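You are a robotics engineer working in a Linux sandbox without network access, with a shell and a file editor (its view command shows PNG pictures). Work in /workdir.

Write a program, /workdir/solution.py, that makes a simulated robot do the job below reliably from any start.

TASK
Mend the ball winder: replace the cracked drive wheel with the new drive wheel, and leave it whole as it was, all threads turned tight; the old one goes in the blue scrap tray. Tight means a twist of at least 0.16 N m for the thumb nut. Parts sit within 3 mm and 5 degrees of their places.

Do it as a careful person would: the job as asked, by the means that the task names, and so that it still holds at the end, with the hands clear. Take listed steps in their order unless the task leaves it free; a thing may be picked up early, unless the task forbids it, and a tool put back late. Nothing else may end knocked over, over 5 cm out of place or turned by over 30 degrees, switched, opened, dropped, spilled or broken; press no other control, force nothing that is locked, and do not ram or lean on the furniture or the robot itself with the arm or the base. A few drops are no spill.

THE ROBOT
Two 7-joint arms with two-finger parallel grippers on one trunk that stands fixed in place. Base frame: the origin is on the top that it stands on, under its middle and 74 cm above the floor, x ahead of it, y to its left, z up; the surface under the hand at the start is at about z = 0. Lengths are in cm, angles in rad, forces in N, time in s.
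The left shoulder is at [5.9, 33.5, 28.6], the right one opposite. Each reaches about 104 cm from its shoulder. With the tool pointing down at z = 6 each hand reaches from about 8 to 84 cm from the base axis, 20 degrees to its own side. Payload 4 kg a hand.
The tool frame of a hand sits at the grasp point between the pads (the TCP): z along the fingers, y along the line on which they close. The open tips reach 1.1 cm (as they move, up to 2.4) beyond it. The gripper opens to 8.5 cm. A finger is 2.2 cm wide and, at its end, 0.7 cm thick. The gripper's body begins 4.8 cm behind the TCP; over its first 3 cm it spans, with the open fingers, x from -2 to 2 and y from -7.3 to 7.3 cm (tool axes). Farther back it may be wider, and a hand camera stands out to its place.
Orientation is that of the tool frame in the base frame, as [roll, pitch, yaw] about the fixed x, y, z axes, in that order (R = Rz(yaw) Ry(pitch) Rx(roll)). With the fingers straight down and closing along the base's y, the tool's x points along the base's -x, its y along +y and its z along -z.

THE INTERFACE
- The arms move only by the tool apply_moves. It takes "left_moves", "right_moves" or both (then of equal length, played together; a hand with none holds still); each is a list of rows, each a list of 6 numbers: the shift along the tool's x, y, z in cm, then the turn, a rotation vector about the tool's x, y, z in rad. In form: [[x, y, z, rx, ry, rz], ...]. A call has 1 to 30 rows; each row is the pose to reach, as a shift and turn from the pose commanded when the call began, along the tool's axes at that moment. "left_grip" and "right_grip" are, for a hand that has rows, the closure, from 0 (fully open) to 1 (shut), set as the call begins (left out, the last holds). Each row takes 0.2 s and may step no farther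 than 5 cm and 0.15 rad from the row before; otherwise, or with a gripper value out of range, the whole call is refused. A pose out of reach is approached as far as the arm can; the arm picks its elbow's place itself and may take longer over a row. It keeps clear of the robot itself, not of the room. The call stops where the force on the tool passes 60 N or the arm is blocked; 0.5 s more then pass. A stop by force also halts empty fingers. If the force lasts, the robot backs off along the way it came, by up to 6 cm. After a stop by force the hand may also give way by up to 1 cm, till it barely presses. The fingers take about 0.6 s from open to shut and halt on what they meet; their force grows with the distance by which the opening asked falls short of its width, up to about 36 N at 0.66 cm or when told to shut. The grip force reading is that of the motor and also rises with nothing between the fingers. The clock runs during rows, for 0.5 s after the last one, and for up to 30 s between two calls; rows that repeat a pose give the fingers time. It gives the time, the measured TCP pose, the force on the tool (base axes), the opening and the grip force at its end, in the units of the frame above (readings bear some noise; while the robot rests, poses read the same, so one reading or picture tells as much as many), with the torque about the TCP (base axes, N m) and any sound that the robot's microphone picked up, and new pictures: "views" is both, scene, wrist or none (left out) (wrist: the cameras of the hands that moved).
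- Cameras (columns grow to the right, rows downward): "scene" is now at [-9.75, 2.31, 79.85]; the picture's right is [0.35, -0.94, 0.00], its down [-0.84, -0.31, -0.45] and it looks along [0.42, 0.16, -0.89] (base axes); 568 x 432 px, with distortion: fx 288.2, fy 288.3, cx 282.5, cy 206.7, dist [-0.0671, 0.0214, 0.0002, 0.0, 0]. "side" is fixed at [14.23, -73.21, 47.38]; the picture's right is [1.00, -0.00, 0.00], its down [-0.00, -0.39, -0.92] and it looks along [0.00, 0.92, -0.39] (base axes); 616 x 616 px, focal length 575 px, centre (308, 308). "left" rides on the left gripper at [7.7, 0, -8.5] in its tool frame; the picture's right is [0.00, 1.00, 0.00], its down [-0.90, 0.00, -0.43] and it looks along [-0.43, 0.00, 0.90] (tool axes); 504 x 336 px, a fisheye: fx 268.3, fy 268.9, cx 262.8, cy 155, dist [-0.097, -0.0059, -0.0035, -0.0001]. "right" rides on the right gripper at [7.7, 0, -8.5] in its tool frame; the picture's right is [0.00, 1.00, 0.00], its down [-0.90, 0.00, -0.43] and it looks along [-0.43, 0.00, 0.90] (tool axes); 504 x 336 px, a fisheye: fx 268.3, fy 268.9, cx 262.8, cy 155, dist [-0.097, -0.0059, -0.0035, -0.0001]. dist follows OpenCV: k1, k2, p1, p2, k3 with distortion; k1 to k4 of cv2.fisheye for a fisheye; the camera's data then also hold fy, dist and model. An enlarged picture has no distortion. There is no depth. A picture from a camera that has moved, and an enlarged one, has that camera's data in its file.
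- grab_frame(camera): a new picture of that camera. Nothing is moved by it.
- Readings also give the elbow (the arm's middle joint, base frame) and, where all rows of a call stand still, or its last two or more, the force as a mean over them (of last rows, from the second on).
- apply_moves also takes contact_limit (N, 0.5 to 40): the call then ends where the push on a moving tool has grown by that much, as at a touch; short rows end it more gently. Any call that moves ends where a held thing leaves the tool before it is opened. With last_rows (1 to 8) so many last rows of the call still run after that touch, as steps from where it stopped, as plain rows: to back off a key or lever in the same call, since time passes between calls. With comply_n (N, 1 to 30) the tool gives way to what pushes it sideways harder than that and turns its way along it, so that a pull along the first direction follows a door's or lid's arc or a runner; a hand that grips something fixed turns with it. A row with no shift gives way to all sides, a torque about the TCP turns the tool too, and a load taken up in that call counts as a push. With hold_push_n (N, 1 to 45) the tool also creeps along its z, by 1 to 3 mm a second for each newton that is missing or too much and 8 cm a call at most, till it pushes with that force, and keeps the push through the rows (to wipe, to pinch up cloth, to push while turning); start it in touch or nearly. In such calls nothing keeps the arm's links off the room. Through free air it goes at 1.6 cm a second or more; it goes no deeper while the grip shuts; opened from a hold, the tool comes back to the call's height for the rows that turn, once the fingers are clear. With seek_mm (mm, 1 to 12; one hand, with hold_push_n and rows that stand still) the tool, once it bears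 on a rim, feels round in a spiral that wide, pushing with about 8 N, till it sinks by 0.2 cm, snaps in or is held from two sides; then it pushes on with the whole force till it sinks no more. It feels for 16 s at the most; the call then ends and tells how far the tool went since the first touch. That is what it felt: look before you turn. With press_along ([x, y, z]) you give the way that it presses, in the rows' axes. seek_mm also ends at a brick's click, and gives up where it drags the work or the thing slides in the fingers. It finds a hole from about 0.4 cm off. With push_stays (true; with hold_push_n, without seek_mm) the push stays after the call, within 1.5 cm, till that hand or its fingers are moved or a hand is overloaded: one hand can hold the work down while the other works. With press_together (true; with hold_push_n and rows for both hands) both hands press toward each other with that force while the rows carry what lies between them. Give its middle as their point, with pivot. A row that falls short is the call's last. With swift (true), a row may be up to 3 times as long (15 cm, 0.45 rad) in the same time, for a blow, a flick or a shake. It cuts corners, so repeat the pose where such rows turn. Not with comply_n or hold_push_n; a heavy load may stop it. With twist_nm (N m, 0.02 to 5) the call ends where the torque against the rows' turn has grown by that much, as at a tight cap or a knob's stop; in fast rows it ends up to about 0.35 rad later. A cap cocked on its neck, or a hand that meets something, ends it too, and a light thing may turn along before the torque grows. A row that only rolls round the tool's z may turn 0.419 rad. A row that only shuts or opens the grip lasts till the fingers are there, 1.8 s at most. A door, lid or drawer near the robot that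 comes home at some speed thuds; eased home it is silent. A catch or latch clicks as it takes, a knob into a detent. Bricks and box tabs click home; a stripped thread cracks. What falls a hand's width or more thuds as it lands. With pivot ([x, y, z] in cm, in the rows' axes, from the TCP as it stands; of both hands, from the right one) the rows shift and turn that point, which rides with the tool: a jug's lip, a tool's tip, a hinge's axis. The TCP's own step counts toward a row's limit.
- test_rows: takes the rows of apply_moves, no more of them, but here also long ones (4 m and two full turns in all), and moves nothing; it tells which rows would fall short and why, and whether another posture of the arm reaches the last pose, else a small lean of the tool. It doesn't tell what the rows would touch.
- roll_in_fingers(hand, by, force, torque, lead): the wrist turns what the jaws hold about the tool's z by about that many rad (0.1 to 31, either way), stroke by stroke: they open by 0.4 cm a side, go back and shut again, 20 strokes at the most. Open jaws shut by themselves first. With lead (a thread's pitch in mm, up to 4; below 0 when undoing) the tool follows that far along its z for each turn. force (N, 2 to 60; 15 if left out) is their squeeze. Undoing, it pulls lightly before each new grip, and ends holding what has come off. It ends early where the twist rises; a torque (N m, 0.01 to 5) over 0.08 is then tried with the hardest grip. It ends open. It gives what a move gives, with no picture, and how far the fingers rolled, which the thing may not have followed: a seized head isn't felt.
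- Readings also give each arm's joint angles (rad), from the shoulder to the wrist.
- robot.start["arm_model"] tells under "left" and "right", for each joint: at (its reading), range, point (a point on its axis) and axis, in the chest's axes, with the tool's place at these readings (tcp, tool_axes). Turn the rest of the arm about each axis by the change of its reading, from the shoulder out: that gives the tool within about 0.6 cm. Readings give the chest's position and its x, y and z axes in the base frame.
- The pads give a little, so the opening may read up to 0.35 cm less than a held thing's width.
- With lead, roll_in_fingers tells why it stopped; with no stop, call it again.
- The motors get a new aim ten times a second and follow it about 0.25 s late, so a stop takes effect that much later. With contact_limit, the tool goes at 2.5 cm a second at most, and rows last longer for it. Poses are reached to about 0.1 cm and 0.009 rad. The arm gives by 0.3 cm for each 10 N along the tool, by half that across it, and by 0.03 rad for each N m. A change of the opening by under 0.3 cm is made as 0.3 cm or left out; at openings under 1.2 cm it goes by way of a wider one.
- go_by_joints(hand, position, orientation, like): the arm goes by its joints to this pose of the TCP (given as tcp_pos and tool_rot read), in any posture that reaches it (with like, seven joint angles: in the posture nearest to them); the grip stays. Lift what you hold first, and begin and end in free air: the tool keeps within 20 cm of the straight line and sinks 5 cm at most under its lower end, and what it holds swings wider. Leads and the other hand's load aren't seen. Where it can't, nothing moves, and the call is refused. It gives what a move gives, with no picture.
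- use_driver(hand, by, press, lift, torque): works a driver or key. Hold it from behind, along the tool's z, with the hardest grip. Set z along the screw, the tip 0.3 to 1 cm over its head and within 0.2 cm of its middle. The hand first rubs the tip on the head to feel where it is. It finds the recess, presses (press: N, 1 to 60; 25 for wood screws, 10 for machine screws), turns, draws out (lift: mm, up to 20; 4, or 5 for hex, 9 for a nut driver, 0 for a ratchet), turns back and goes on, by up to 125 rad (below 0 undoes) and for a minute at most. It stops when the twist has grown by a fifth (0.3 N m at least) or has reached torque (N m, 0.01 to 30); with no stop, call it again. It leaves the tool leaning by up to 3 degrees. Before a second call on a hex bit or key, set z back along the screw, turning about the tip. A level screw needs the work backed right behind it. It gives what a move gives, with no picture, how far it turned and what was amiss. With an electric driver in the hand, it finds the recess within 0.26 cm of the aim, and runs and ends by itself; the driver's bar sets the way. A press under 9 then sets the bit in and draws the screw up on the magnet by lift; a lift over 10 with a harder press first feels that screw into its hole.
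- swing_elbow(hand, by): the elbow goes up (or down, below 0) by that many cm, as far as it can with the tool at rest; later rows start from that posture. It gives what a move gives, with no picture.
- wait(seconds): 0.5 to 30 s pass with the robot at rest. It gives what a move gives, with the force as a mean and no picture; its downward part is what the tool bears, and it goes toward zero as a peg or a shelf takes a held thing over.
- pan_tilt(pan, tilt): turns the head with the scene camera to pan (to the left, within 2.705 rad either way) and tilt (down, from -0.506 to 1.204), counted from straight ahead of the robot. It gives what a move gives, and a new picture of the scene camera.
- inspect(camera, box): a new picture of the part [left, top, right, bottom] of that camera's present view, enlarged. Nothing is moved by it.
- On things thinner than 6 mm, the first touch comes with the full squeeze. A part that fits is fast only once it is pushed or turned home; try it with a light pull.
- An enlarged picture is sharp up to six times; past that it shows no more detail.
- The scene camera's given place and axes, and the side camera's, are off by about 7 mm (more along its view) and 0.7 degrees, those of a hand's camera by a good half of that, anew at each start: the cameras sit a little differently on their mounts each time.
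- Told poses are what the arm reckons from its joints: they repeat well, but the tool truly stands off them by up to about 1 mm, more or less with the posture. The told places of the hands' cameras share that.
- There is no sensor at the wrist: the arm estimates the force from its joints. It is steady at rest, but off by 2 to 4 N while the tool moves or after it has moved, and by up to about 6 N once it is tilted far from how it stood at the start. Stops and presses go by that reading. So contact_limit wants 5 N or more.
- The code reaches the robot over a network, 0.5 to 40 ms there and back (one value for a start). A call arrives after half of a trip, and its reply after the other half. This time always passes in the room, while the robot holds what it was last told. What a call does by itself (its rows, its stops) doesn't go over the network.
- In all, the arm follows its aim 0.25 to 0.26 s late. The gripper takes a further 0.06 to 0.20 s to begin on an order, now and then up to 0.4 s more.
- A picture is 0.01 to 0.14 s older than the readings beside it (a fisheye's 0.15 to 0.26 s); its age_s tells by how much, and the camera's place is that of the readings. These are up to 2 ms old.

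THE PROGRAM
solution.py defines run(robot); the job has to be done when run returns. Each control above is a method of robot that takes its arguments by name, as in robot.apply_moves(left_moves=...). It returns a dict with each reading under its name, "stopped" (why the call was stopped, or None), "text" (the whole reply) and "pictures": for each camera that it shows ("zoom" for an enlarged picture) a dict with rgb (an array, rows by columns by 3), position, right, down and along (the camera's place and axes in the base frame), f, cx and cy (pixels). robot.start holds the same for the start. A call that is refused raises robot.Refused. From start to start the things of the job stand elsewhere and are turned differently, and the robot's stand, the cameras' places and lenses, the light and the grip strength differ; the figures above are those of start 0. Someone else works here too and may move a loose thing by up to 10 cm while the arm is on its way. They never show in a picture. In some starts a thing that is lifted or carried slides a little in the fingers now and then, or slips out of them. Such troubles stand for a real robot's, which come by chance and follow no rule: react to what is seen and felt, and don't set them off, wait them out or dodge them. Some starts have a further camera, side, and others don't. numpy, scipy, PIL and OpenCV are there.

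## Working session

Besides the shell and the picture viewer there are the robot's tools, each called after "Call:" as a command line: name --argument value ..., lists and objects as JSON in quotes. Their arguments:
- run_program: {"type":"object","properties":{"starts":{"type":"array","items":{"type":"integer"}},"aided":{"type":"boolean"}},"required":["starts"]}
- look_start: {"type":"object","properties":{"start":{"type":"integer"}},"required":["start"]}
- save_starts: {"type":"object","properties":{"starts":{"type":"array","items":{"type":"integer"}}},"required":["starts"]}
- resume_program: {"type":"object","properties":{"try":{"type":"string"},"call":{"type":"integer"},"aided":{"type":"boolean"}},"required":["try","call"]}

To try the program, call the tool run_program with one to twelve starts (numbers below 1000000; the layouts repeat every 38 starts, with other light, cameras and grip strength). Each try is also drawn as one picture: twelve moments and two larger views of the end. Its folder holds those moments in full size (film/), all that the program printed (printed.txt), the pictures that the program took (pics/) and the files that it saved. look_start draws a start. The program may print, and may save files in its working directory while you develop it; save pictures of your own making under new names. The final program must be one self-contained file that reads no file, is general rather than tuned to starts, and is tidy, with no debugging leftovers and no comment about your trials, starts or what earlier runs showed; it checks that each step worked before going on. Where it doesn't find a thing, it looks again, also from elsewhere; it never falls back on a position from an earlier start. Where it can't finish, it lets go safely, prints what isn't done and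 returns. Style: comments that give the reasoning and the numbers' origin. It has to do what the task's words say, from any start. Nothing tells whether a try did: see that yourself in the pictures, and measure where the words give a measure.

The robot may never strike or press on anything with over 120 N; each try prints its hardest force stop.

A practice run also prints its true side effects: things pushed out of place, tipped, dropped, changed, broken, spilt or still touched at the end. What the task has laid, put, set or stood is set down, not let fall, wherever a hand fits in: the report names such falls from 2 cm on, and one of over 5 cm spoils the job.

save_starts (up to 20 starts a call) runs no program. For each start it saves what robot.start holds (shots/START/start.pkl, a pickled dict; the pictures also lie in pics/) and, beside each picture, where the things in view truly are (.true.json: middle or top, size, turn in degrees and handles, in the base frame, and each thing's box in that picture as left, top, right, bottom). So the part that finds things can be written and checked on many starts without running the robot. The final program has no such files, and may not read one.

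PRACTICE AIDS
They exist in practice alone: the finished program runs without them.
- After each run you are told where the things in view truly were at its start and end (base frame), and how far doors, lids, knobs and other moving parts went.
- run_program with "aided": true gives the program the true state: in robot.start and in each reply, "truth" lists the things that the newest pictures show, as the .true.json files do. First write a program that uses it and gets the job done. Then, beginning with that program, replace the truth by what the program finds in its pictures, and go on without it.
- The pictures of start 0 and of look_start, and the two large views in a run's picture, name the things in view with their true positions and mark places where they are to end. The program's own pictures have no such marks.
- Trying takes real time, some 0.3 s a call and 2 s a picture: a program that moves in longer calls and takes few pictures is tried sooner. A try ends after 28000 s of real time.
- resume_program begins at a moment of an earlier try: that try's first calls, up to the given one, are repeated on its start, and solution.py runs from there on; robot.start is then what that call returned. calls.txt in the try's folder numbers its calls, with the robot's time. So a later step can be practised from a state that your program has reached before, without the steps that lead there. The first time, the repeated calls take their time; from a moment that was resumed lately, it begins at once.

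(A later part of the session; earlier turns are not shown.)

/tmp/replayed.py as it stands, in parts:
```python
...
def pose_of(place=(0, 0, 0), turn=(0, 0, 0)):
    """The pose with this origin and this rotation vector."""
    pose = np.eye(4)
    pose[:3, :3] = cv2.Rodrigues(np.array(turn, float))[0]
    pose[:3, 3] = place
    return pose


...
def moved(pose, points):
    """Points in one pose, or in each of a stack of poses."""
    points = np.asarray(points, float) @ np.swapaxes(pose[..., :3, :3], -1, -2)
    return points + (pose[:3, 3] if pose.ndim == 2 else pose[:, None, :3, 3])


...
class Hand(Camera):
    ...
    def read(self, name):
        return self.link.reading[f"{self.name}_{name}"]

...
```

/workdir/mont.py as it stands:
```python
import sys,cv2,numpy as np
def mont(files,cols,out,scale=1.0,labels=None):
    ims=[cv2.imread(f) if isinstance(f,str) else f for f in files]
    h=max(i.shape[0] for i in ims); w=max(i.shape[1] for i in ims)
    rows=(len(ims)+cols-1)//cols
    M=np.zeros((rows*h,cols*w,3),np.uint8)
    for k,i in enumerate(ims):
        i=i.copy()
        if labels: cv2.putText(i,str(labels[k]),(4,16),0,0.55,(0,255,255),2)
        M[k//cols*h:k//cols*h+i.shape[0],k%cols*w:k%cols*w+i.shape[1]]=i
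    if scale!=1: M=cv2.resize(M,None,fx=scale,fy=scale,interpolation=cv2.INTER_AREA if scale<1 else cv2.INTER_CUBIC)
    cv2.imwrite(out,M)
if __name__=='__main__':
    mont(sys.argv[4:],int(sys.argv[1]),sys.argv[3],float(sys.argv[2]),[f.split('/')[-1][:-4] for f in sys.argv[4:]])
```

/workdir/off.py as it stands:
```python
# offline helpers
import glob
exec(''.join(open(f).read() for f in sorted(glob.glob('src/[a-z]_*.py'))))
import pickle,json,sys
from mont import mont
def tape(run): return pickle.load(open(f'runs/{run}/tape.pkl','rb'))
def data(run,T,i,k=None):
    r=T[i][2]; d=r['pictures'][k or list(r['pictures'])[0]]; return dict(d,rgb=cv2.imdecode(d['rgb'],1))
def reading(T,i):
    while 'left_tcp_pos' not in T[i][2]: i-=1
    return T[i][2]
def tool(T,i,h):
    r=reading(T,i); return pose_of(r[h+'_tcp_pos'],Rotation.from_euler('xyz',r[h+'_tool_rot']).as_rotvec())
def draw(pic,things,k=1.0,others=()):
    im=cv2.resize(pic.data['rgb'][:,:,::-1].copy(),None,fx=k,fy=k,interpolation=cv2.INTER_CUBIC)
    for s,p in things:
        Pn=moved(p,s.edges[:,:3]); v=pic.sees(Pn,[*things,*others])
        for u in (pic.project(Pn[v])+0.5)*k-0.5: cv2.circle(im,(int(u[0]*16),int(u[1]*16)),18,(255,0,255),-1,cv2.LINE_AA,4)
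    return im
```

```bash
cd /workdir && show(){ echo "=== $1"; grep -v "^ \|stroke\|NOTE\|seated\|hub_turned\|Traceback" runs/021_start$1/log.txt | sed -n "/$2/,\$p" | cut -c1-190 | head -$3; }; show 77 "DROP crank" 30;  show 90 "DROP new" 16; show 92 "DROP cracked" 8; show 95 DROP 8; show 79 "scrap cracked" 30
```

```text
=== 77
[258] DROP crank (12.71 -5.63 29.53 | -131.5 tilt 0.3) 4.4 from axle
[259] TROUBLE: dropped crank
[269] fallen crank (1.01, '(23.78 -3.06 2.18 | 18.5 tilt 84.2)', 0.56) (0.82, '(8.66 1.61 2.01 | -113.1 tilt 104.2)', 0.15)  true (5.06 1.17 1.5 | -76 90)
[278] fallen crank (0.9, '(24.65 -0.69 3.82 | 155.3 tilt 1.4)', 0.21) (0.88, '(21.99 -1.44 6.72 | 128.8 tilt 7.6)', 0.21)  true (5.06 1.17 1.5 | -76 90)
[286] fallen crank  true (5.06 1.17 1.5 | -76 90)
[295] fallen crank (0.93, '(19.26 1.92 3.89 | 147.9 tilt 7.8)', 0.26) (0.89, '(23.07 3.01 13.91 | 159.4 tilt 12.9)', 0.33)  true (5.06 1.17 1.5 | -76 90)
[304] fallen crank (0.93, '(12.77 -6.06 3.91 | 73.6 tilt 99.3)', 0.34) (0.81, '(10.34 -3.12 4.18 | 45.4 tilt 4.4)', 0.23)  true (5.06 1.17 1.5 | -76 90)
[312] fallen crank (1.38, '(40.64 -9.78 1.88 | 17.6 tilt 90.0)', 0.27) (1.34, '(40.45 -4.16 1.83 | -172.7 tilt 90.0)', 0.27)  true (5.06 1.17 1.5 | -76 90)
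[321] fallen crank (1.2, '(40.04 -7.78 1.87 | 20.2 tilt 90.0)', 0.28) (1.18, '(42.35 -7.52 0.39 | -71.2 tilt 13.2)', 0.23)  true (5.06 1.17 1.5 | -76 90)
[331] fallen crank (1.23, '(39.61 -6.08 1.62 | -162.5 tilt 90.0)', 0.36) (1.15, '(42.72 -8.63 1.91 | 154.3 tilt 79.4)', 0.49)  true (5.06 1.17 1.5 | -76 90)
[339] fallen crank (1.1, '(40.46 12.31 1.75 | 100.6 tilt 90.0)', 0.23) (0.88, '(29.00 7.82 3.47 | -172.0 tilt 87.5)', 0.29)  true (5.06 1.17 1.5 | -76 90)
[348] fallen crank (0.96, '(39.34 17.16 1.71 | 179.7 tilt 90.0)', 0.39) (0.77, '(43.25 9.01 2.54 | 94.4 tilt 90.0)', 0.09)  true (5.06 1.17 1.5 | -76 90)
[357] fallen crank (0.86, '(32.25 6.27 13.25 | -164.2 tilt 10.1)', 0.34) (0.81, '(29.00 7.25 12.20 | 140.0 tilt 4.0)', 0.31)  true (5.06 1.17 1.5 | -76 90)
[365] fallen crank (0.75, '(10.76 18.79 4.40 | 85.2 tilt 91.6)', 0.27) (0.7, '(12.58 28.66 2.49 | -141.6 tilt 84.2)', 0.17)  true (5.06 1.17 1.5 | -76 90)
[376] fallen crank (0.86, '(15.07 18.45 4.20 | 81.0 tilt 84.0)', 0.28) (0.79, '(15.27 22.13 3.60 | -7.3 tilt 86.3)', 0.29)  true (5.06 1.17 1.5 | -76 90)
[385] fallen crank (0.93, '(16.97 26.10 3.40 | -68.4 tilt 14.0)', 0.25) (0.82, '(13.54 28.15 2.13 | -49.8 tilt 100.7)', 0.32)  true (5.06 1.17 1.5 | -76 90)
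[397] fallen crank (0.73, '(-8.13 -27.51 0.27 | 169.3 tilt 8.4)', 0.0) (0.6, '(-4.68 -34.20 35.00 | 0.0 tilt 0.0)', 0.0)  true (5.06 1.17 1.5 | -76 90)
[405] fallen crank (1.25, '(-7.11 -36.57 2.86 | -89.9 tilt 90.0)', 0.62) (1.17, '(-10.11 -33.76 1.93 | -90.1 tilt 90.0)', 0.49)  true (5.06 1.17 1.5 | -76 90)
[406]    right hand would fall short: row 16, 17, 18, 19, 20 (row 16: the arm would meet the robot's body; short by 1.7 cm and 0.087 rad; another posture of the arm reaches the last pose)
[407]    right hand would fall short: row 9, 15, 16, 17, 18, 19, 20, 21, 22, 23, 24, 25, 26, 27, 28 (row 9: the arm would meet the robot's body; short by 1.7 cm and 0.122 rad; another postur
[408]    right hand would fall short: row 17, 18, 19, 20, 21, 22 (row 17: joint 6, 7 at its end (1 is at the shoulder); short by 1.1 cm and 0.052 rad; another posture of the arm reaches the 
[409]    right hand would fall short: row 19, 20, 21 (row 19: the arm would meet the robot's body; short by 0.6 cm and 0.035 rad; another posture of the arm reaches the last pose)
[410]    right hand would fall short: row 13, 14, 15, 16, 17 (row 13: the arm would meet the robot's body; short by 2.7 cm and 0.122 rad; another posture of the arm reaches the last pose)
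[411]    right hand would fall short: row 18, 19, 20, 21, 22, 23, 24 (row 18: joint 6, 7 at its end (1 is at the shoulder); short by 1.7 cm and 0.105 rad; another posture of the arm reaches 
[420] fallen crank (0.77, '(42.08 -24.26 1.68 | -110.3 tilt 90.0)', 0.1) (0.72, '(21.05 -5.81 2.66 | -170.3 tilt 24.5)', 0.16)  true (5.06 1.17 1.5 | -76 90)
[429] fallen crank (0.82, '(45.61 -20.67 1.66 | 2.5 tilt 90.0)', 0.23) (0.76, '(45.45 -26.08 1.83 | -15.3 tilt 90.0)', 0.2)  true (5.06 1.17 1.5 | -76 90)
[437] fallen crank (1.11, '(19.69 -2.03 5.04 | 38.8 tilt 15.7)', 0.41) (0.99, '(20.81 -3.16 9.42 | 105.6 tilt 103.2)', 0.57)  true (5.06 1.17 1.5 | -76 90)
[450] fallen crank (0.92, '(55.37 44.06 1.75 | -130.7 tilt 90.0)', 0.24) (0.91, '(53.89 48.80 2.87 | 146.5 tilt 90.0)', 0.21)  true (5.06 1.17 1.5 | -76 90)
[460] fallen crank (1.18, '(54.62 52.90 1.41 | -88.3 tilt 9.9)', 0.29) (1.16, '(57.23 49.47 0.18 | 141.8 tilt 8.1)', 0.29)  true (5.06 1.17 1.5 | -76 90)
[471] fallen crank (1.22, '(46.35 -38.42 0.26 | -53.8 tilt 10.8)', 0.35) (1.11, '(47.11 -39.63 4.30 | -125.5 tilt 90.0)', 0.34)  true (5.06 1.17 1.5 | -76 90)
=== 90
[219] DROP new wheel (16.85 8.89 10.00 | -21.1 tilt 0.3) 2.7 from axle
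[220] TROUBLE: dropped new wheel
[230] fallen new wheel (1.11, '(16.87 8.61 2.52 | -4.4 tilt 26.4)', 0.2) (1.1, '(16.80 8.30 1.86 | -2.5 tilt 16.8)', 0.16)  true (17.00 9.40 6.3 | 160 57)
[238] fallen new wheel (1.19, '(17.47 7.03 3.05 | -1.3 tilt 17.2)', 0.32) (1.08, '(17.30 7.03 3.12 | -6.7 tilt 15.6)', 0.24)  true (17.00 9.40 6.3 | 160 57)
[246] fallen new wheel (0.36, '(52.67 -1.99 0.01 | -2.8 tilt 0.0)', 0.07) (0.22, '(50.66 17.28 1.43 | -2.9 tilt 21.5)', 0.0)  true (17.00 9.40 6.3 | 160 57)
[257] fallen new wheel (1.19, '(17.55 9.91 4.10 | -9.7 tilt 9.2)', 0.2) (1.0, '(17.14 10.71 2.64 | -14.3 tilt 15.3)', 0.18)  true (17.00 9.40 6.3 | 160 57)
[265] fallen new wheel (1.0, '(16.67 7.73 1.57 | -5.8 tilt 9.6)', 0.26) (0.79, '(19.37 8.25 2.75 | 5.4 tilt 24.4)', 0.22)  true (17.00 9.40 6.3 | 160 57)
[274] fallen new wheel (0.4, '(-1.32 32.05 35.00 | 0.0 tilt 0.0)', 0.0) (0.4, '(-0.93 34.43 35.00 | 0.0 tilt 0.0)', 0.0)  true (17.00 9.40 6.3 | 160 57)
[280]    apply_moves stopped: stopped in row 16 (left hand): the arm was blocked (arm near the robot's body); the commanded pose is now the measured one
[281]    left hand would fall short: row 14, 15, 16, 17, 18, 19, 20, 21, 22, 23, 24, 25, 26, 27, 28, 29, 30 (row 14: joint 6, 7 at its end (1 is at the shoulder); short by 1.1 cm and 0.122 r
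[290] fallen new wheel (0.6, '(-11.93 -1.25 80.00 | 0.0 tilt 0.0)', 0.0) (0.6, '(-11.93 1.12 80.00 | 0.0 tilt 0.0)', 0.0)  true (17.00 9.40 6.3 | 160 57)
[298] fallen new wheel (1.67, '(4.38 -19.97 0.55 | -15.7 tilt 2.4)', 0.64) (0.6, '(-8.45 -4.07 80.00 | 0.0 tilt 0.0)', 0.0)  true (17.00 9.40 6.3 | 160 57)
[306] fallen new wheel  true (17.00 9.40 6.3 | 160 57)
[314] fallen new wheel (0.53, '(36.16 -0.79 1.23 | 5.0 tilt 6.5)', 0.09) (0.34, '(37.30 -24.49 0.42 | 0.4 tilt 8.5)', 0.07)  true (17.00 9.40 6.3 | 160 57)
[324] fallen new wheel  true (17.00 9.40 6.3 | 160 57)
[334] fallen new wheel  true (17.00 9.40 6.3 | 160 57)
=== 92
[582] DROP cracked wheel (28.09 37.83 15.46 | -18.7 tilt 0.0) 16.6 from axle
[583] TROUBLE: dropped cracked wheel
[594] fallen cracked wheel (1.88, '(18.77 32.81 0.97 | -21.4 tilt 11.0)', 0.55) (1.88, '(18.76 32.81 0.97 | -7.7 tilt 10.9)', 0.54)  true (18.30 32.70 2.3 | -99 12)
[602] fallen cracked wheel (2.2, '(18.70 32.76 0.76 | -5.8 tilt 11.6)', 0.75) (2.17, '(18.70 32.76 0.76 | 8.1 tilt 11.7)', 0.72)  true (18.30 32.70 2.3 | -99 12)
<run_path>.Impasse: the cracked wheel lies where I can't grip it

=== 95
[78] DROP thumb nut (14.01 2.16 19.04 | -6.5 tilt 0.3) 2.9 from axle
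[79] TROUBLE: dropped thumb nut
[89] fallen thumb nut (1.66, '(16.13 6.40 2.68 | 43.4 tilt 68.5)', 0.44) (1.62, '(7.63 4.84 1.36 | -92.5 tilt 90.0)', 0.43)  true (7.70 5.50 1.4 | -3 90)
[98] fallen thumb nut (1.09, '(15.11 4.59 4.93 | -33.3 tilt 72.9)', 0.55) (1.03, '(16.34 6.20 3.01 | 46.9 tilt 84.7)', 0.42)  true (7.70 5.50 1.4 | -3 90)
[108] fallen thumb nut (1.99, '(7.66 4.81 1.36 | -91.8 tilt 90.0)', 0.83) (1.58, '(7.75 6.73 1.41 | 88.3 tilt 90.0)', 0.56)  true (7.70 5.50 1.4 | -3 90)
<run_path>.Impasse: the thumb nut lies where I can't grip it

=== 79
[160] ===== scrap cracked wheel
[160] CORRUPT scrap tray 5.6
[161] CHOSE left cracked wheel lean 0.33 0.33 twist -0.63 0.03 slack 19.2 2.1 (19.46 42.57 0.40 | 37.8 tilt 0.0)
[165] match ball winder (27.14 3.86 0.00 | -100.0 tilt 0.0) share 0.66 col 0.76 moved 0.02 true (27.09 3.79 6.9 | -100 0)
[173] gap 1.8
[180] HOLD cracked wheel (-0.02 -0.00 -0.02 | 0.0 0.0 0.0) 0.91 exp (19.27 42.42 5.28 | 37.8 tilt 0.3)  true (19.20 42.40 6.6 | 38 0)
[181] match scrap tray (19.43 40.10 0.00 | 1.0 tilt 0.0) share 0.53 col 0.64 moved 2.47 true (25.20 40.00 0.4 | -90 )
[181] match scrap tray (19.43 40.10 0.00 | 1.0 tilt 0.0) share 0.53 col 0.64 moved 0.00 true (25.20 40.00 0.4 | -90 )
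[185]    apply_moves stopped: stopped in row 7 (left hand): the force on the tool changed by as much as was asked; the commanded pose now lies on the row's line, as far along as th
[185] down (19.38 40.11 2.02 | 37.8 tilt 0.4) [1.0, -0.5, 1.8]
[185] TROUBLE: something lies under the cracked wheel
[193] down (14.92 -6.03 0.01 | -67.4 tilt 0.4) [0.4, -3.2, 2.6]
[206] fallen cracked wheel (2.32, '(14.96 -5.98 0.00 | -1.7 tilt 0.0)', 0.63) (2.31, '(14.96 -5.98 -0.00 | 8.8 tilt 0.0)', 0.62)  true (15.00 -6.00 1.4 | -68 0)
[214] fallen cracked wheel (2.47, '(14.98 -5.99 -0.04 | -22.4 tilt 0.0)', 0.92) (2.47, '(14.98 -5.98 -0.04 | -4.7 tilt 0.1)', 0.91)  true (15.00 -6.00 1.4 | -68 0)
[215] CHOSE left cracked wheel lean 0.44 0.44 twist 0.72 0.03 slack 22.5 3.9 (19.43 40.10 0.40 | 31.0 tilt 0.0)
[219] match cracked wheel (14.98 -6.04 0.00 | -19.0 tilt 0.0) share 0.83 col 0.99 moved 0.05 true (15.00 -6.00 1.4 | -68 0)
[220] CHOSE left cracked wheel lean 0.44 0.44 twist 0.12 0.03 slack 18.0 3.9 (19.43 40.10 0.40 | 121.0 tilt 0.0)
[224] match cracked wheel (14.95 -6.00 -0.00 | 23.3 tilt 0.0) share 0.87 col 1.00 moved 0.06 true (15.00 -6.00 1.4 | -68 0)
[232] gap 1.8
[239] HOLD cracked wheel (-0.00 0.01 -0.00 | -0.0 -0.0 0.0) 0.87 exp (19.45 40.07 5.39 | 121.0 tilt 0.3)  true (19.40 40.10 6.7 | 31 0)
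[240] match scrap tray (19.61 40.01 0.00 | 1.3 tilt 0.0) share 0.51 col 0.58 moved 0.20 true (25.20 40.00 0.4 | -90 )
[240] match scrap tray (19.61 40.01 0.00 | 1.3 tilt 0.0) share 0.51 col 0.58 moved 0.00 true (25.20 40.00 0.4 | -90 )
[242]    apply_moves stopped: stopped in row 6 (left hand): the force on the tool changed by as much as was asked; the commanded pose now lies on the row's line, as far along as th
[242] down (19.59 39.93 1.97 | 120.8 tilt 0.2) [0.8, -0.3, 3.0]
[242] TROUBLE: something lies under the cracked wheel
[251]    apply_moves stopped: stopped in row 14 (left hand): the force on the tool changed by as much as was asked; the commanded pose now lies on the row's line, as far along as t
[251] down (15.05 -6.00 0.03 | 15.9 tilt 0.6) [0.6, -0.5, 2.2]
[264] fallen cracked wheel (2.34, '(15.06 -6.01 0.02 | 5.4 tilt 0.0)', 0.65) (2.34, '(15.06 -6.01 0.02 | 18.7 tilt 0.0)', 0.65)  true (15.10 -6.00 1.4 | -74 0)
[272] fallen cracked wheel (2.48, '(15.07 -6.03 -0.02 | 1.8 tilt 0.0)', 0.92) (2.48, '(15.07 -6.02 -0.02 | 4.2 tilt 0.0)', 0.91)  true (15.10 -6.00 1.4 | -74 0)
[273] CHOSE left cracked wheel lean 0.33 0.33 twist -0.16 0.04 slack 21.2 1.0 (19.61 40.01 0.40 | 121.3 tilt 0.0)
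```

```bash
cd /workdir && cat > t_high.py <<'EOF'
exec(open('/workdir/off.py').read())
for f in sorted(glob.glob(f'runs/{sys.argv[1]}_start*/tape.pkl')):
    run=f.split('/')[1]; T=tape(run); out=[]; prev=T[0][2]; cur=None
    for i,(n,k,r,_) in enumerate(T):
        if n=='apply_moves':
            h='left' if 'left_moves' in k else 'right'
            if prev[h+'_finger_force']>10 and prev[h+'_finger_gap']>1.3:
                p=pose_of(prev[h+'_tcp_pos'],Rotation.from_euler('xyz',prev[h+'_tool_rot']).as_rotvec())
                pts=moved(p,np.array(k[h+'_moves'])[:,:3])
                if np.linalg.norm(pts[-1,:2]-p[:2,3])>3:
                    w={1.8:'w',3.2:'K',2.9:'n',2.8:'n',3.0:'n'}.get(round(prev[h+'_finger_gap'],1),'c')
                    out.append(f'{w}{pts[:,2].max()-2.3-1.4*(w=="w"):.0f}')
        if 'left_tcp_pos' in r: prev=r
    print(run,' '.join(out))
EOF
python3 t_high.py 021
```

```text
021_start76 n10 c10 K10 w10 w11 K11 K11 K11 c11 n10 n11
021_start77 n10 c15 K10 w11 w6 w18 K30 K30
021_start79 n10 c10 K10 w16 w16 w8 w10 w10 w10 w10 w10 w10 w6 w7 w8 w11 K4 K11 c8 c11 n11
021_start81 n10 c10 K10 w16 w11 K10 w4 K10 K3 K4 K11 c9 c11 n11 n11
021_start83 c13 c13 K13 w16 w16 w16 K12 c16 n12
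021_start85 n10 n18 n18 n3 c10 K10 w16 w16 w11 K11 c10 c7 c11 n10 n11 n3 n8 n8 n11
021_start87 n10 c11 K10 w16 w16 w11 w12 w12 w12 w11 K11 c8 c11 n9 n3 n3 n5 n4 n11
021_start90 n11 c10 K11 w16 w16 w10
021_start91 n10 n10 n3 n3 c10 K10 c4 w4 w16 w18 K22 K22 c10 c11 n11
021_start92 n10 n9 n8 n8 n7 n7 c10 K9 w5 w16
021_start94 n10 c10 c7 K17 w16 w7 w6 w11 K16 c11 n9 n10 n11
021_start95 n19
```

```bash
cd /workdir && ls && wc -l src/*.py && cat build.sh && cat src/a_vision.py
```

```text
build.sh
bun.pkl
bun.py
bun2.pkl
bun2.py
cal.py
col.py
dbg.py
dev.py
dims.py
drops.py
ed.py
ev.py
fing.py
lay.py
lib0.py
lib1.py
lib2.py
mont.py
off.py
pics
replay.py
runs
shots
snd.py
solution.py
src
start0
t_fall.py
t_high.py
t_rank.py
t_seat.py
t_spot.py
t_tray.py
tab.py
txt.py
v
x0.npy
x_collect.py
x_drops.py
x_map.py
x_nut.py
x_torture.py
  377 src/a_vision.py
   79 src/b_things.py
   97 src/c_room.py
  334 src/d_hand.py
  188 src/e_scene.py
  606 src/f_job.py
   12 src/z_run.py
 1693 total
#!/bin/bash
# build.sh            -> final program;  build.sh dbg [extra.py] -> with recorder
cd /workdir; cat src/[a-z]_*.py > solution.py
if [ "$1" = dbg ]; then cat dbg.py >> solution.py; [ -n "$2" ] && cat $2 >> solution.py; fi
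python3 -c "import ast;ast.parse(open('solution.py').read())"
from contextlib import suppress

import cv2
import numpy as np
from scipy.spatial.transform import Rotation


# -------------------------------------------------------------------------------------------------
# Poses: 4 x 4 matrices, lengths in cm
# -------------------------------------------------------------------------------------------------

inverse = np.linalg.inv


def wrap(angle, period=2 * np.pi):
    return (angle + period / 2) % period - period / 2


def pose_of(place=(0, 0, 0), turn=(0, 0, 0)):
    """The pose with this origin and this rotation vector."""
    pose = np.eye(4)
    pose[:3, :3] = cv2.Rodrigues(np.array(turn, float))[0]
    pose[:3, 3] = place
    return pose


def upright(x=0.0, y=0.0, z=0.0, yaw=0.0):
    return pose_of((x, y, z), (0, 0, yaw))


def moved(pose, points):
    """Points in one pose, or in each of a stack of poses."""
    points = np.asarray(points, float) @ np.swapaxes(pose[..., :3, :3], -1, -2)
    return points + (pose[:3, 3] if pose.ndim == 2 else pose[:, None, :3, 3])


def raised(pose, height):
    return upright(z=height) @ pose


def yaw_of(pose):
    """The bearing of the x axis, taken from the y axis: that one stays level when a hand leans."""
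    return np.arctan2(-pose[..., 0, 1], pose[..., 1, 1]) + np.pi * (pose[..., 2, 2] < 0)


def tilt_of(pose):
    return np.arccos(np.clip(pose[2, 2], -1, 1))


def turn_of(pose):
    return Rotation.from_matrix(pose[:3, :3]).as_rotvec()


def apart(a, b):
    """The level distance between two poses."""
    return np.linalg.norm(a[..., :2, 3] - b[..., :2, 3], axis=-1)


# -------------------------------------------------------------------------------------------------
# Shapes: the edges and colours that a camera can see, and the convex prisms that fill them
# -------------------------------------------------------------------------------------------------

def circle(radius, x=0.0, y=0.0, corners=24):
    angle = np.arange(corners) * 2 * np.pi / corners
    return np.c_[x + radius * np.cos(angle), y + radius * np.sin(angle)]


def box(x0, x1, y0, y1, rounding=0.0):
    """A rectangle's outline, anticlockwise."""
    if not rounding:
        return np.array([[x1, y1], [x0, y1], [x0, y0], [x1, y0]], float)
    middles = box(x0 + rounding, x1 - rounding, y0 + rounding, y1 - rounding)
    arcs = [np.linspace(i, i + 1, 7) * np.pi / 2 for i in range(4)]
    return np.vstack([middle + rounding * np.c_[np.cos(arc), np.sin(arc)] for middle, arc in zip(middles, arcs)])


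def square(half, rounding=0.0):
    return box(-half, half, -half, half, rounding)


def rim(outline, z, count):
    """`count` points with their tangents, evenly spread along an outline at height z."""
    side = np.roll(outline, -1, axis=0) - outline
    length = np.linalg.norm(side, axis=1)
    end = np.cumsum(length)
    at = (np.arange(count) + 0.5) * end[-1] / count
    i = np.searchsorted(end, at)
    tangent = side[i] / length[i, None]
    point = outline[i] + tangent * (at - end[i] + length[i])[:, None]
    return np.c_[point, np.full(count, z), tangent, np.zeros(count)]


def ring(radius, z, count, x=0.0):
    return rim(circle(radius, x, corners=2 * count + 1), z, count)


def line(start, end, count):
    run = np.subtract(end, start)
    share = (np.arange(count)[:, None] + 0.5) / count
    return np.c_[start + share * run, np.tile(run / np.linalg.norm(run), (count, 1))]


class Shape:
    def __init__(self, name="", rims=(), prisms=(), marks=(), tint=None):
        self.name = name
        self.tint = tint      # for a shape with soft edges: the colour that ends at them
        self.edges = np.vstack([np.zeros((0, 6)), *rims])
        self.prisms = prisms  # each (outline, foot, top)
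        self.marks = marks    # each (colour, level rim on which that colour shows)
        self.corners = []     # of each prism
        self.faces = []       # of each prism: the outward normals and their distances
        for outline, foot, top in prisms:
            self.corners.append(np.vstack([np.c_[outline, np.full(len(outline), z)] for z in (foot, top)]))
            side = np.roll(outline, -1, axis=0) - outline
            normal = np.c_[side[:, 1], -side[:, 0]] / np.linalg.norm(side, axis=1)[:, None]
            self.faces.append((np.r_[np.c_[normal, np.zeros(len(normal))], [[0, 0, 1], [0, 0, -1]]],
                               np.r_[(normal * outline).sum(axis=1), top, -foot]))

    def hides(self, pose, points, eye):
        """Which points this shape covers as seen from `eye`. A ray has to run 1.2 mm through a
        prism, so that the shape's own edges, which rays only graze, stay visible."""
        back = inverse(pose)
        start = moved(back, points)
        ray = moved(back, eye) - start
        hidden = np.zeros(len(start), bool)
        for normal, distance in self.faces:
            rate = ray @ normal.T
            rate[np.abs(rate) < 1e-9] = 1e-9
            meets = (distance - start @ normal.T) / rate
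            enters = np.where(rate < 0, meets, 0).max(axis=1)
            leaves = np.where(rate > 0, meets, 1).min(axis=1)
            hidden |= (leaves - enters) * np.linalg.norm(ray, axis=1) > 0.12
        return hidden


# -------------------------------------------------------------------------------------------------
# Pictures: finding a shape by its colours, then fitting it to the edges
# -------------------------------------------------------------------------------------------------

FAINT_EDGE = 1.0  # Lab units per pixel: about three times the cameras' grain
CLEAR_FIT = 0.42  # the share of a shape's points on edges: up to 0.35 by chance, from 0.5 where it is


def project(lens, pose, points):
    """Pixels of points for a pinhole, radial or fisheye lens; NaN where they lie out of its view."""
    local = (np.asarray(points, float) - pose[:3, 3]) @ pose[:3, :3]
    x, y, z = local[..., 0], local[..., 1], local[..., 2]
    off = np.hypot(x, y) + 1e-12
    angle = np.arctan2(off, z)
    k = lens.get("dist")
    if lens.get("model") == "fisheye":
        radius = angle * (1 + angle ** 2 * (k[0] + angle ** 2 * (k[1] + angle ** 2 * (k[2] + angle ** 2 * k[3]))))
        radius = np.where(angle < 1.05, radius, np.nan)  # the image circle ends near 60 degrees
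    else:
        radius = np.where(angle < 1.2, np.tan(angle), np.nan)
        if k is not None:
            radius = radius * (1 + radius ** 2 * (k[0] + radius ** 2 * (k[1] + radius ** 2 * k[4])))
    return np.stack([lens["f"] * x / off * radius + lens["cx"] - 0.5,
                     lens.get("fy", lens["f"]) * y / off * radius + lens["cy"] - 0.5], axis=-1)


def colours_of(rgb):
    """How far each pixel is of each colour, from 0 to 1. The logarithms of red and of blue over
    green hardly change with the light. They are: mat (-0.3, -0.05), red base (0.8, -0.1), old
    wheel and brass (0.15, -0.6), tray (-0.5, 0.5); glare takes each part of the way to (0, 0)."""
    smooth = cv2.GaussianBlur(rgb.astype(np.float32), (0, 0), 0.7) + 8  # the offset keeps black neutral
    red, blue = np.log(smooth[..., 0] / smooth[..., 1]), np.log(smooth[..., 2] / smooth[..., 1])

    def ramp(value, none, full):
        return np.clip((value - none) / (full - none), 0, 1)

    mat = ramp(red, -0.08, -0.16) * ramp(np.abs(blue + 0.04), 0.22, 0.14)
    light = smooth[..., 1] / (np.median(smooth[..., 1][mat > 0.5]) if (mat > 0.5).any() else 160)
    dark = ramp(light, 0.75, 0.4)
    mat = mat * ramp(light, 0.25, 0.35)
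    yellow, tray = ramp(blue, -0.18, -0.35), ramp(blue, 0.25, 0.4)
    return {"mat": mat, "solid": 1 - mat, "dark": dark, "yellow": yellow, "blue": tray, "mat or tray": np.maximum(mat, tray),
            "red": ramp(red, 0.05, 0.25) * (1 - yellow),
            "grey": ramp(np.abs(red), 0.2, 0.1) * (1 - yellow),
            "white": ramp(np.abs(red), 0.2, 0.1) * (1 - yellow) * ramp(light, 0.5, 0.8)}


def camera_pose(data):
    pose = pose_of(data["position"])
    pose[:3, :3] = Rotation.from_matrix(np.array([data["right"], data["down"], data["along"]], float).T).as_matrix()
    return pose


class Picture:
    def __init__(self, data, pose=None, blinds=()):
        self.data = data
        self.pose = camera_pose(data) if pose is None else pose
        self.blinds = list(blinds)  # (shape, pose) of what stood before the lens, such as fingers
        self.colours = colours_of(data["rgb"])
        lab = cv2.cvtColor(data["rgb"].astype(np.float32) / 255, cv2.COLOR_RGB2Lab)
        self.lab = cv2.GaussianBlur(lab, (0, 0), 0.8)
        down, right = np.gradient(self.lab, axis=(0, 1))
        tensor = cv2.GaussianBlur(np.dstack([(down ** 2 - right ** 2).sum(axis=2), -2 * (down * right).sum(axis=2),
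                                             (down ** 2 + right ** 2).sum(axis=2)]), (0, 0), 1.0)
        self.grain = tensor[..., :2] / (tensor[..., 2:] + (2 * FAINT_EDGE) ** 2)  # the edges' direction, doubled

    def project(self, points):
        return project(self.data, self.pose, points)

    def shows(self, pixels):
        height, width = self.lab.shape[:2]
        u, v = pixels[..., 0], pixels[..., 1]
        return (u >= 2) & (v >= 2) & (u <= width - 3) & (v <= height - 3)

    def sees(self, points, others=()):
        seen = self.shows(self.project(points))
        for shape, pose in [*self.blinds, *others]:
            seen[seen] = ~shape.hides(pose, points[seen], self.pose[:3, 3])
        return seen

    @staticmethod
    def sample(image, pixels):
        """An image's values at an array of pixels of any shape."""
        flat = np.nan_to_num(pixels.reshape(-1, 2), nan=-1e4).astype(np.float32)
        grid = np.resize(flat, (len(flat) // 1024 + 1, 1024, 2))  # remap wants sides under 32768
        values = cv2.remap(image, grid, None, cv2.INTER_LINEAR, borderMode=cv2.BORDER_REPLICATE)
        return values.reshape(-1, *image.shape[2:])[:len(flat)].reshape(pixels.shape[:-1] + image.shape[2:])

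    @staticmethod
    def verdict(right, seen):
        """A mark's score from the shares of it that have the right colour and that are in sight.
        What is hidden counts little; a mark wholly hidden scores 0.3."""
        unseen = 0.15 * (1 - seen)
        return np.maximum((right + 0.3 * unseen) / (seen + unseen), 0.03)

    def spot(self, marks, near, radius, yaws, count=3):
        """The upright poses within `radius` of `near` at which the marks' colours show best, each
        with a score up to 1. Each mark is matched in a top view rectified at its own height; the
        score is their geometric mean, so that every one of them has to show."""
        size = max(np.linalg.norm(points[:, :2], axis=1).max() for _, points in marks)
        cell = 0.5 if size > 4 else 0.2
        half, span = int(size / cell) + 1, int((radius + size) / cell) + 1
        grid = np.moveaxis(np.mgrid[-span:span + 1, -span:span + 1], 0, -1) * cell
        score = np.ones((len(yaws), *grid.shape[:2]), np.float32)
        for colour, points in marks:
            plane = np.dstack([grid + near[:2, 3], np.full(grid.shape[:2], near[2, 3] + points[0, 2])])
            seen = self.sees(plane.reshape(-1, 3)).reshape(grid.shape[:2])
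            view = np.dstack([seen * self.sample(self.colours[colour], self.project(plane)), seen]).astype(np.float32)
            for layer, yaw in zip(score, yaws):
                stencil = np.zeros((2 * half + 1, 2 * half + 1))
                cells = np.round(moved(upright(yaw=yaw), points[:, :3])[:, :2] / cell).astype(int) + half
                np.add.at(stencil, tuple(cells.T), 1 / len(points))
                shown = cv2.filter2D(view, -1, stencil)
                layer *= self.verdict(shown[..., 0], shown[..., 1]) ** (1 / len(marks))
        score[:, np.linalg.norm(grid, axis=2) > radius] = 0
        found = []
        for _ in range(count):
            k, i, j = np.unravel_index(score.argmax(), score.shape)
            found.append((float(score[k, i, j]), upright(*(grid[i, j] + near[:2, 3]), near[2, 3], yaws[k])))
            score[:, np.linalg.norm(grid - grid[i, j], axis=2) < size / 3] = 0
        return found

    def colour_score(self, marks, pose):
        """The score that `spot` gives, for one pose."""
        shares = []
        for colour, points in marks:
            points = moved(pose, points[:, :3])
            seen = self.sees(points)
            shares.append(self.verdict(np.mean(seen * self.sample(self.colours[colour], self.project(points))), seen.mean()))
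        return np.prod(shares) ** (1 / len(marks))

    def along(self, points, tangents):
        """Where a model's edge points fall in the picture, and the edge's direction there."""
        pixel = self.project(points)
        run = self.project(points + 0.01 * tangents) - pixel
        return pixel, run / np.maximum(np.linalg.norm(run, axis=-1, keepdims=True), 1e-9)

    def colouring(self, part, poses):
        """For each of many poses, how far a part's own colours show."""
        pixels = [(colour, self.project(moved(poses, points[::3, :3]))) for colour, points in part.core]
        return np.prod([np.where(self.shows(at), self.sample(self.colours[colour], at), 0.5).mean(axis=1)
                        for colour, at in pixels], axis=0) ** (1 / len(pixels))

    def likeness(self, part, poses):
        """The same with its edges. One that runs across counts against it, so that clutter cancels."""
        pixel, run = self.along(moved(poses, part.edges[::3, :3]), part.edges[::3, 3:] @ np.swapaxes(poses[:, :3, :3], 1, 2))
        doubled = np.dstack([run[..., 0] ** 2 - run[..., 1] ** 2, 2 * run[..., 0] * run[..., 1]])
        agreement = np.where(self.shows(pixel), (self.sample(self.grain, pixel) * doubled).sum(axis=2), 0)
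        around = self.project(moved(poses, [(0, 0, 0.7)]) + ring(part.radius + 1.3, 0, 12)[:, :3])
        apart = 1 - self.sample(self.colours[part.core[0][0]], around).mean(axis=1)  # its colour ends with it
        return agreement.mean(axis=1) + 0.4 * self.colouring(part, poses) + 0.4 * apart

    def edge_score(self, shape, pose, shifts):
        """For each shift of a shape, how much of it lies on edges of the right direction."""
        points = moved(pose, shape.edges[:, :3])
        normal = self.along(points, shape.edges[:, 3:] @ pose[:3, :3].T)[1] * [-1, 1]
        slopes = np.dstack(np.gradient(cv2.GaussianBlur(self.lab[..., 0], (0, 0), 1.5)))  # down, then right
        slope = np.abs((self.sample(slopes, self.project(points + shifts[:, None])) * normal).sum(axis=2))
        return np.nan_to_num(slope / (slope + FAINT_EDGE)).mean(axis=1)

    def edges_near(self, points, tangents, reach, tint=None):
        """The best colour edge within `reach` cm across each of a model's edge points: its pixel,
        its normal in cm per pixel, and a trust from 0 to 1."""
        pixel, run = self.along(points, tangents)
        normal = run[:, ::-1] * [1, -1]
        scale = self.data["f"] / np.linalg.norm(points - self.pose[:3, 3], axis=1, keepdims=True)
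        half = max(3, int(np.ceil(reach * np.median(scale))))
        step = np.arange(-half - 2, half + 3)
        track = pixel[:, None] + step[:, None] * normal[:, None]
        image = np.dstack([10 * self.colours[tint]] * 2) if tint else self.lab
        profile = np.mean([self.sample(image, track + aside * run[:, None]) for aside in (-1.5, 0, 1.5)], axis=0)
        slope = np.linalg.norm(profile[:, 2:] - profile[:, :-2], axis=2) / 2
        before, here, after, step = slope[:, :-2], slope[:, 1:-1], slope[:, 2:], step[2:-2]
        trust = np.where((here >= before) & (here > after), here ** 2 / (here ** 2 + FAINT_EDGE ** 2), 0)
        best = np.arange(len(points)), np.argmax(trust * np.exp(-(step / half) ** 2), axis=1)
        a, b, c = before[best], here[best], after[best]
        offset = step[best[1]] + np.clip(0.5 * (a - c) / np.minimum(a - 2 * b + c, -1e-6), -0.5, 0.5)
        return pixel + offset[:, None] * normal, normal / scale, trust[best]


def fit(views, pose, spread, reach=0.5, others=()):
    """Moves a rigid group of shapes from `pose` onto the edges in one or more pictures.

    views: each (picture, [(shape, its pose in the group)]). spread: how far off the pose may be,
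    along and about its own axes. Gives the pose, and the share of the visible edge points that
    lie on a clear edge: within 0.5 mm, or 4 mm if it is soft. The search narrows from `reach` on."""
    spread, tint = np.maximum(spread, 1e-5), views[0][1][0][0].tint
    play = 0.4 if tint else 0.05
    change, share = np.zeros(6), 0.0

    def at(change):
        return pose @ pose_of(change[:3], change[3:])

    def misses(change):
        return np.concatenate([((picture.project(moved(at(change), points)) - pixel) * normal).sum(axis=1)
                               for picture, points, pixel, normal, _ in matches])

    for width in np.geomspace(reach, 1.6 * play, 5):
        now, matches = at(change), []
        for picture, group in views:
            points = np.vstack([moved(local, shape.edges[:, :3]) for shape, local in group])
            tangents = np.vstack([shape.edges[:, 3:] @ (now @ local)[:3, :3].T for shape, local in group])
            seen = picture.sees(moved(now, points), [*((shape, now @ local) for shape, local in group), *others])
            if seen.sum() < 12:
                return pose, 0.0
            matches.append((picture, points[seen], *picture.edges_near(moved(now, points[seen]), tangents[seen], width, tint)))
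        trust = np.concatenate([match[-1] for match in matches])
        for _ in range(3):
            miss = misses(change)
            rate = np.array([misses(change + 1e-4 * axis) - miss for axis in np.eye(6)]).T / 1e-4
            if not np.isfinite(rate).all():
                return pose, 0.0
            weight = trust ** 2 / (1 + (3 * miss / width) ** 2) / 0.07 ** 2  # Cauchy; 0.7 mm a point
            change = change - np.linalg.solve((rate.T * weight) @ rate + np.diag(spread ** -2.0),
                                              (rate.T * weight) @ miss + change * spread ** -2.0)
        share = np.mean(trust * (np.abs(misses(change)) < play))
    return at(change), float(share)


def sweep(pictures, part, poses, count):
    """Of many poses in which a part may lie, those that suit all the pictures best. Each of them is
    then shaken about and the best variant kept, less and less widely, which also finds a tilt."""
    def merit(poses):
        return np.mean([picture.likeness(part, poses) for picture in pictures], axis=0)

    poses = np.vstack([batch[np.min([picture.colouring(part, batch) for picture in pictures], axis=0) > 0.2]
                       for batch in np.array_split(poses, len(poses) // 20000 + 1)])
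    if not len(poses):
        return []
    score = np.concatenate([merit(batch) for batch in np.array_split(poses, len(poses) // 5000 + 1)])
    chance, found = np.random.default_rng(0), []
    while len(found) < count and score.max() > 0:
        pose = poses[score.argmax()]
        close = np.linalg.norm(poses[:, :3, 3] - pose[:3, 3], axis=1) < max(part.radius / 2, 2)
        score[close] -= np.where(poses[close, :3, 2] @ pose[:3, 2] > 0.7, 1, 0.08)  # other turns stay in the running
        for width in np.geomspace(1, 0.15, 8):
            variants = np.tile(np.eye(4), (200, 1, 1))
            variants[1:, :3, 3] = chance.normal(0, width * (0.1 + part.radius / 15), (199, 3))
            variants[1:, :3, :3] = Rotation.from_rotvec(chance.normal(0, width * 0.12, (199, 3))).as_matrix()
            pose = (pose @ variants)[merit(pose @ variants).argmax()]
        found.append(pose)
    return found
```

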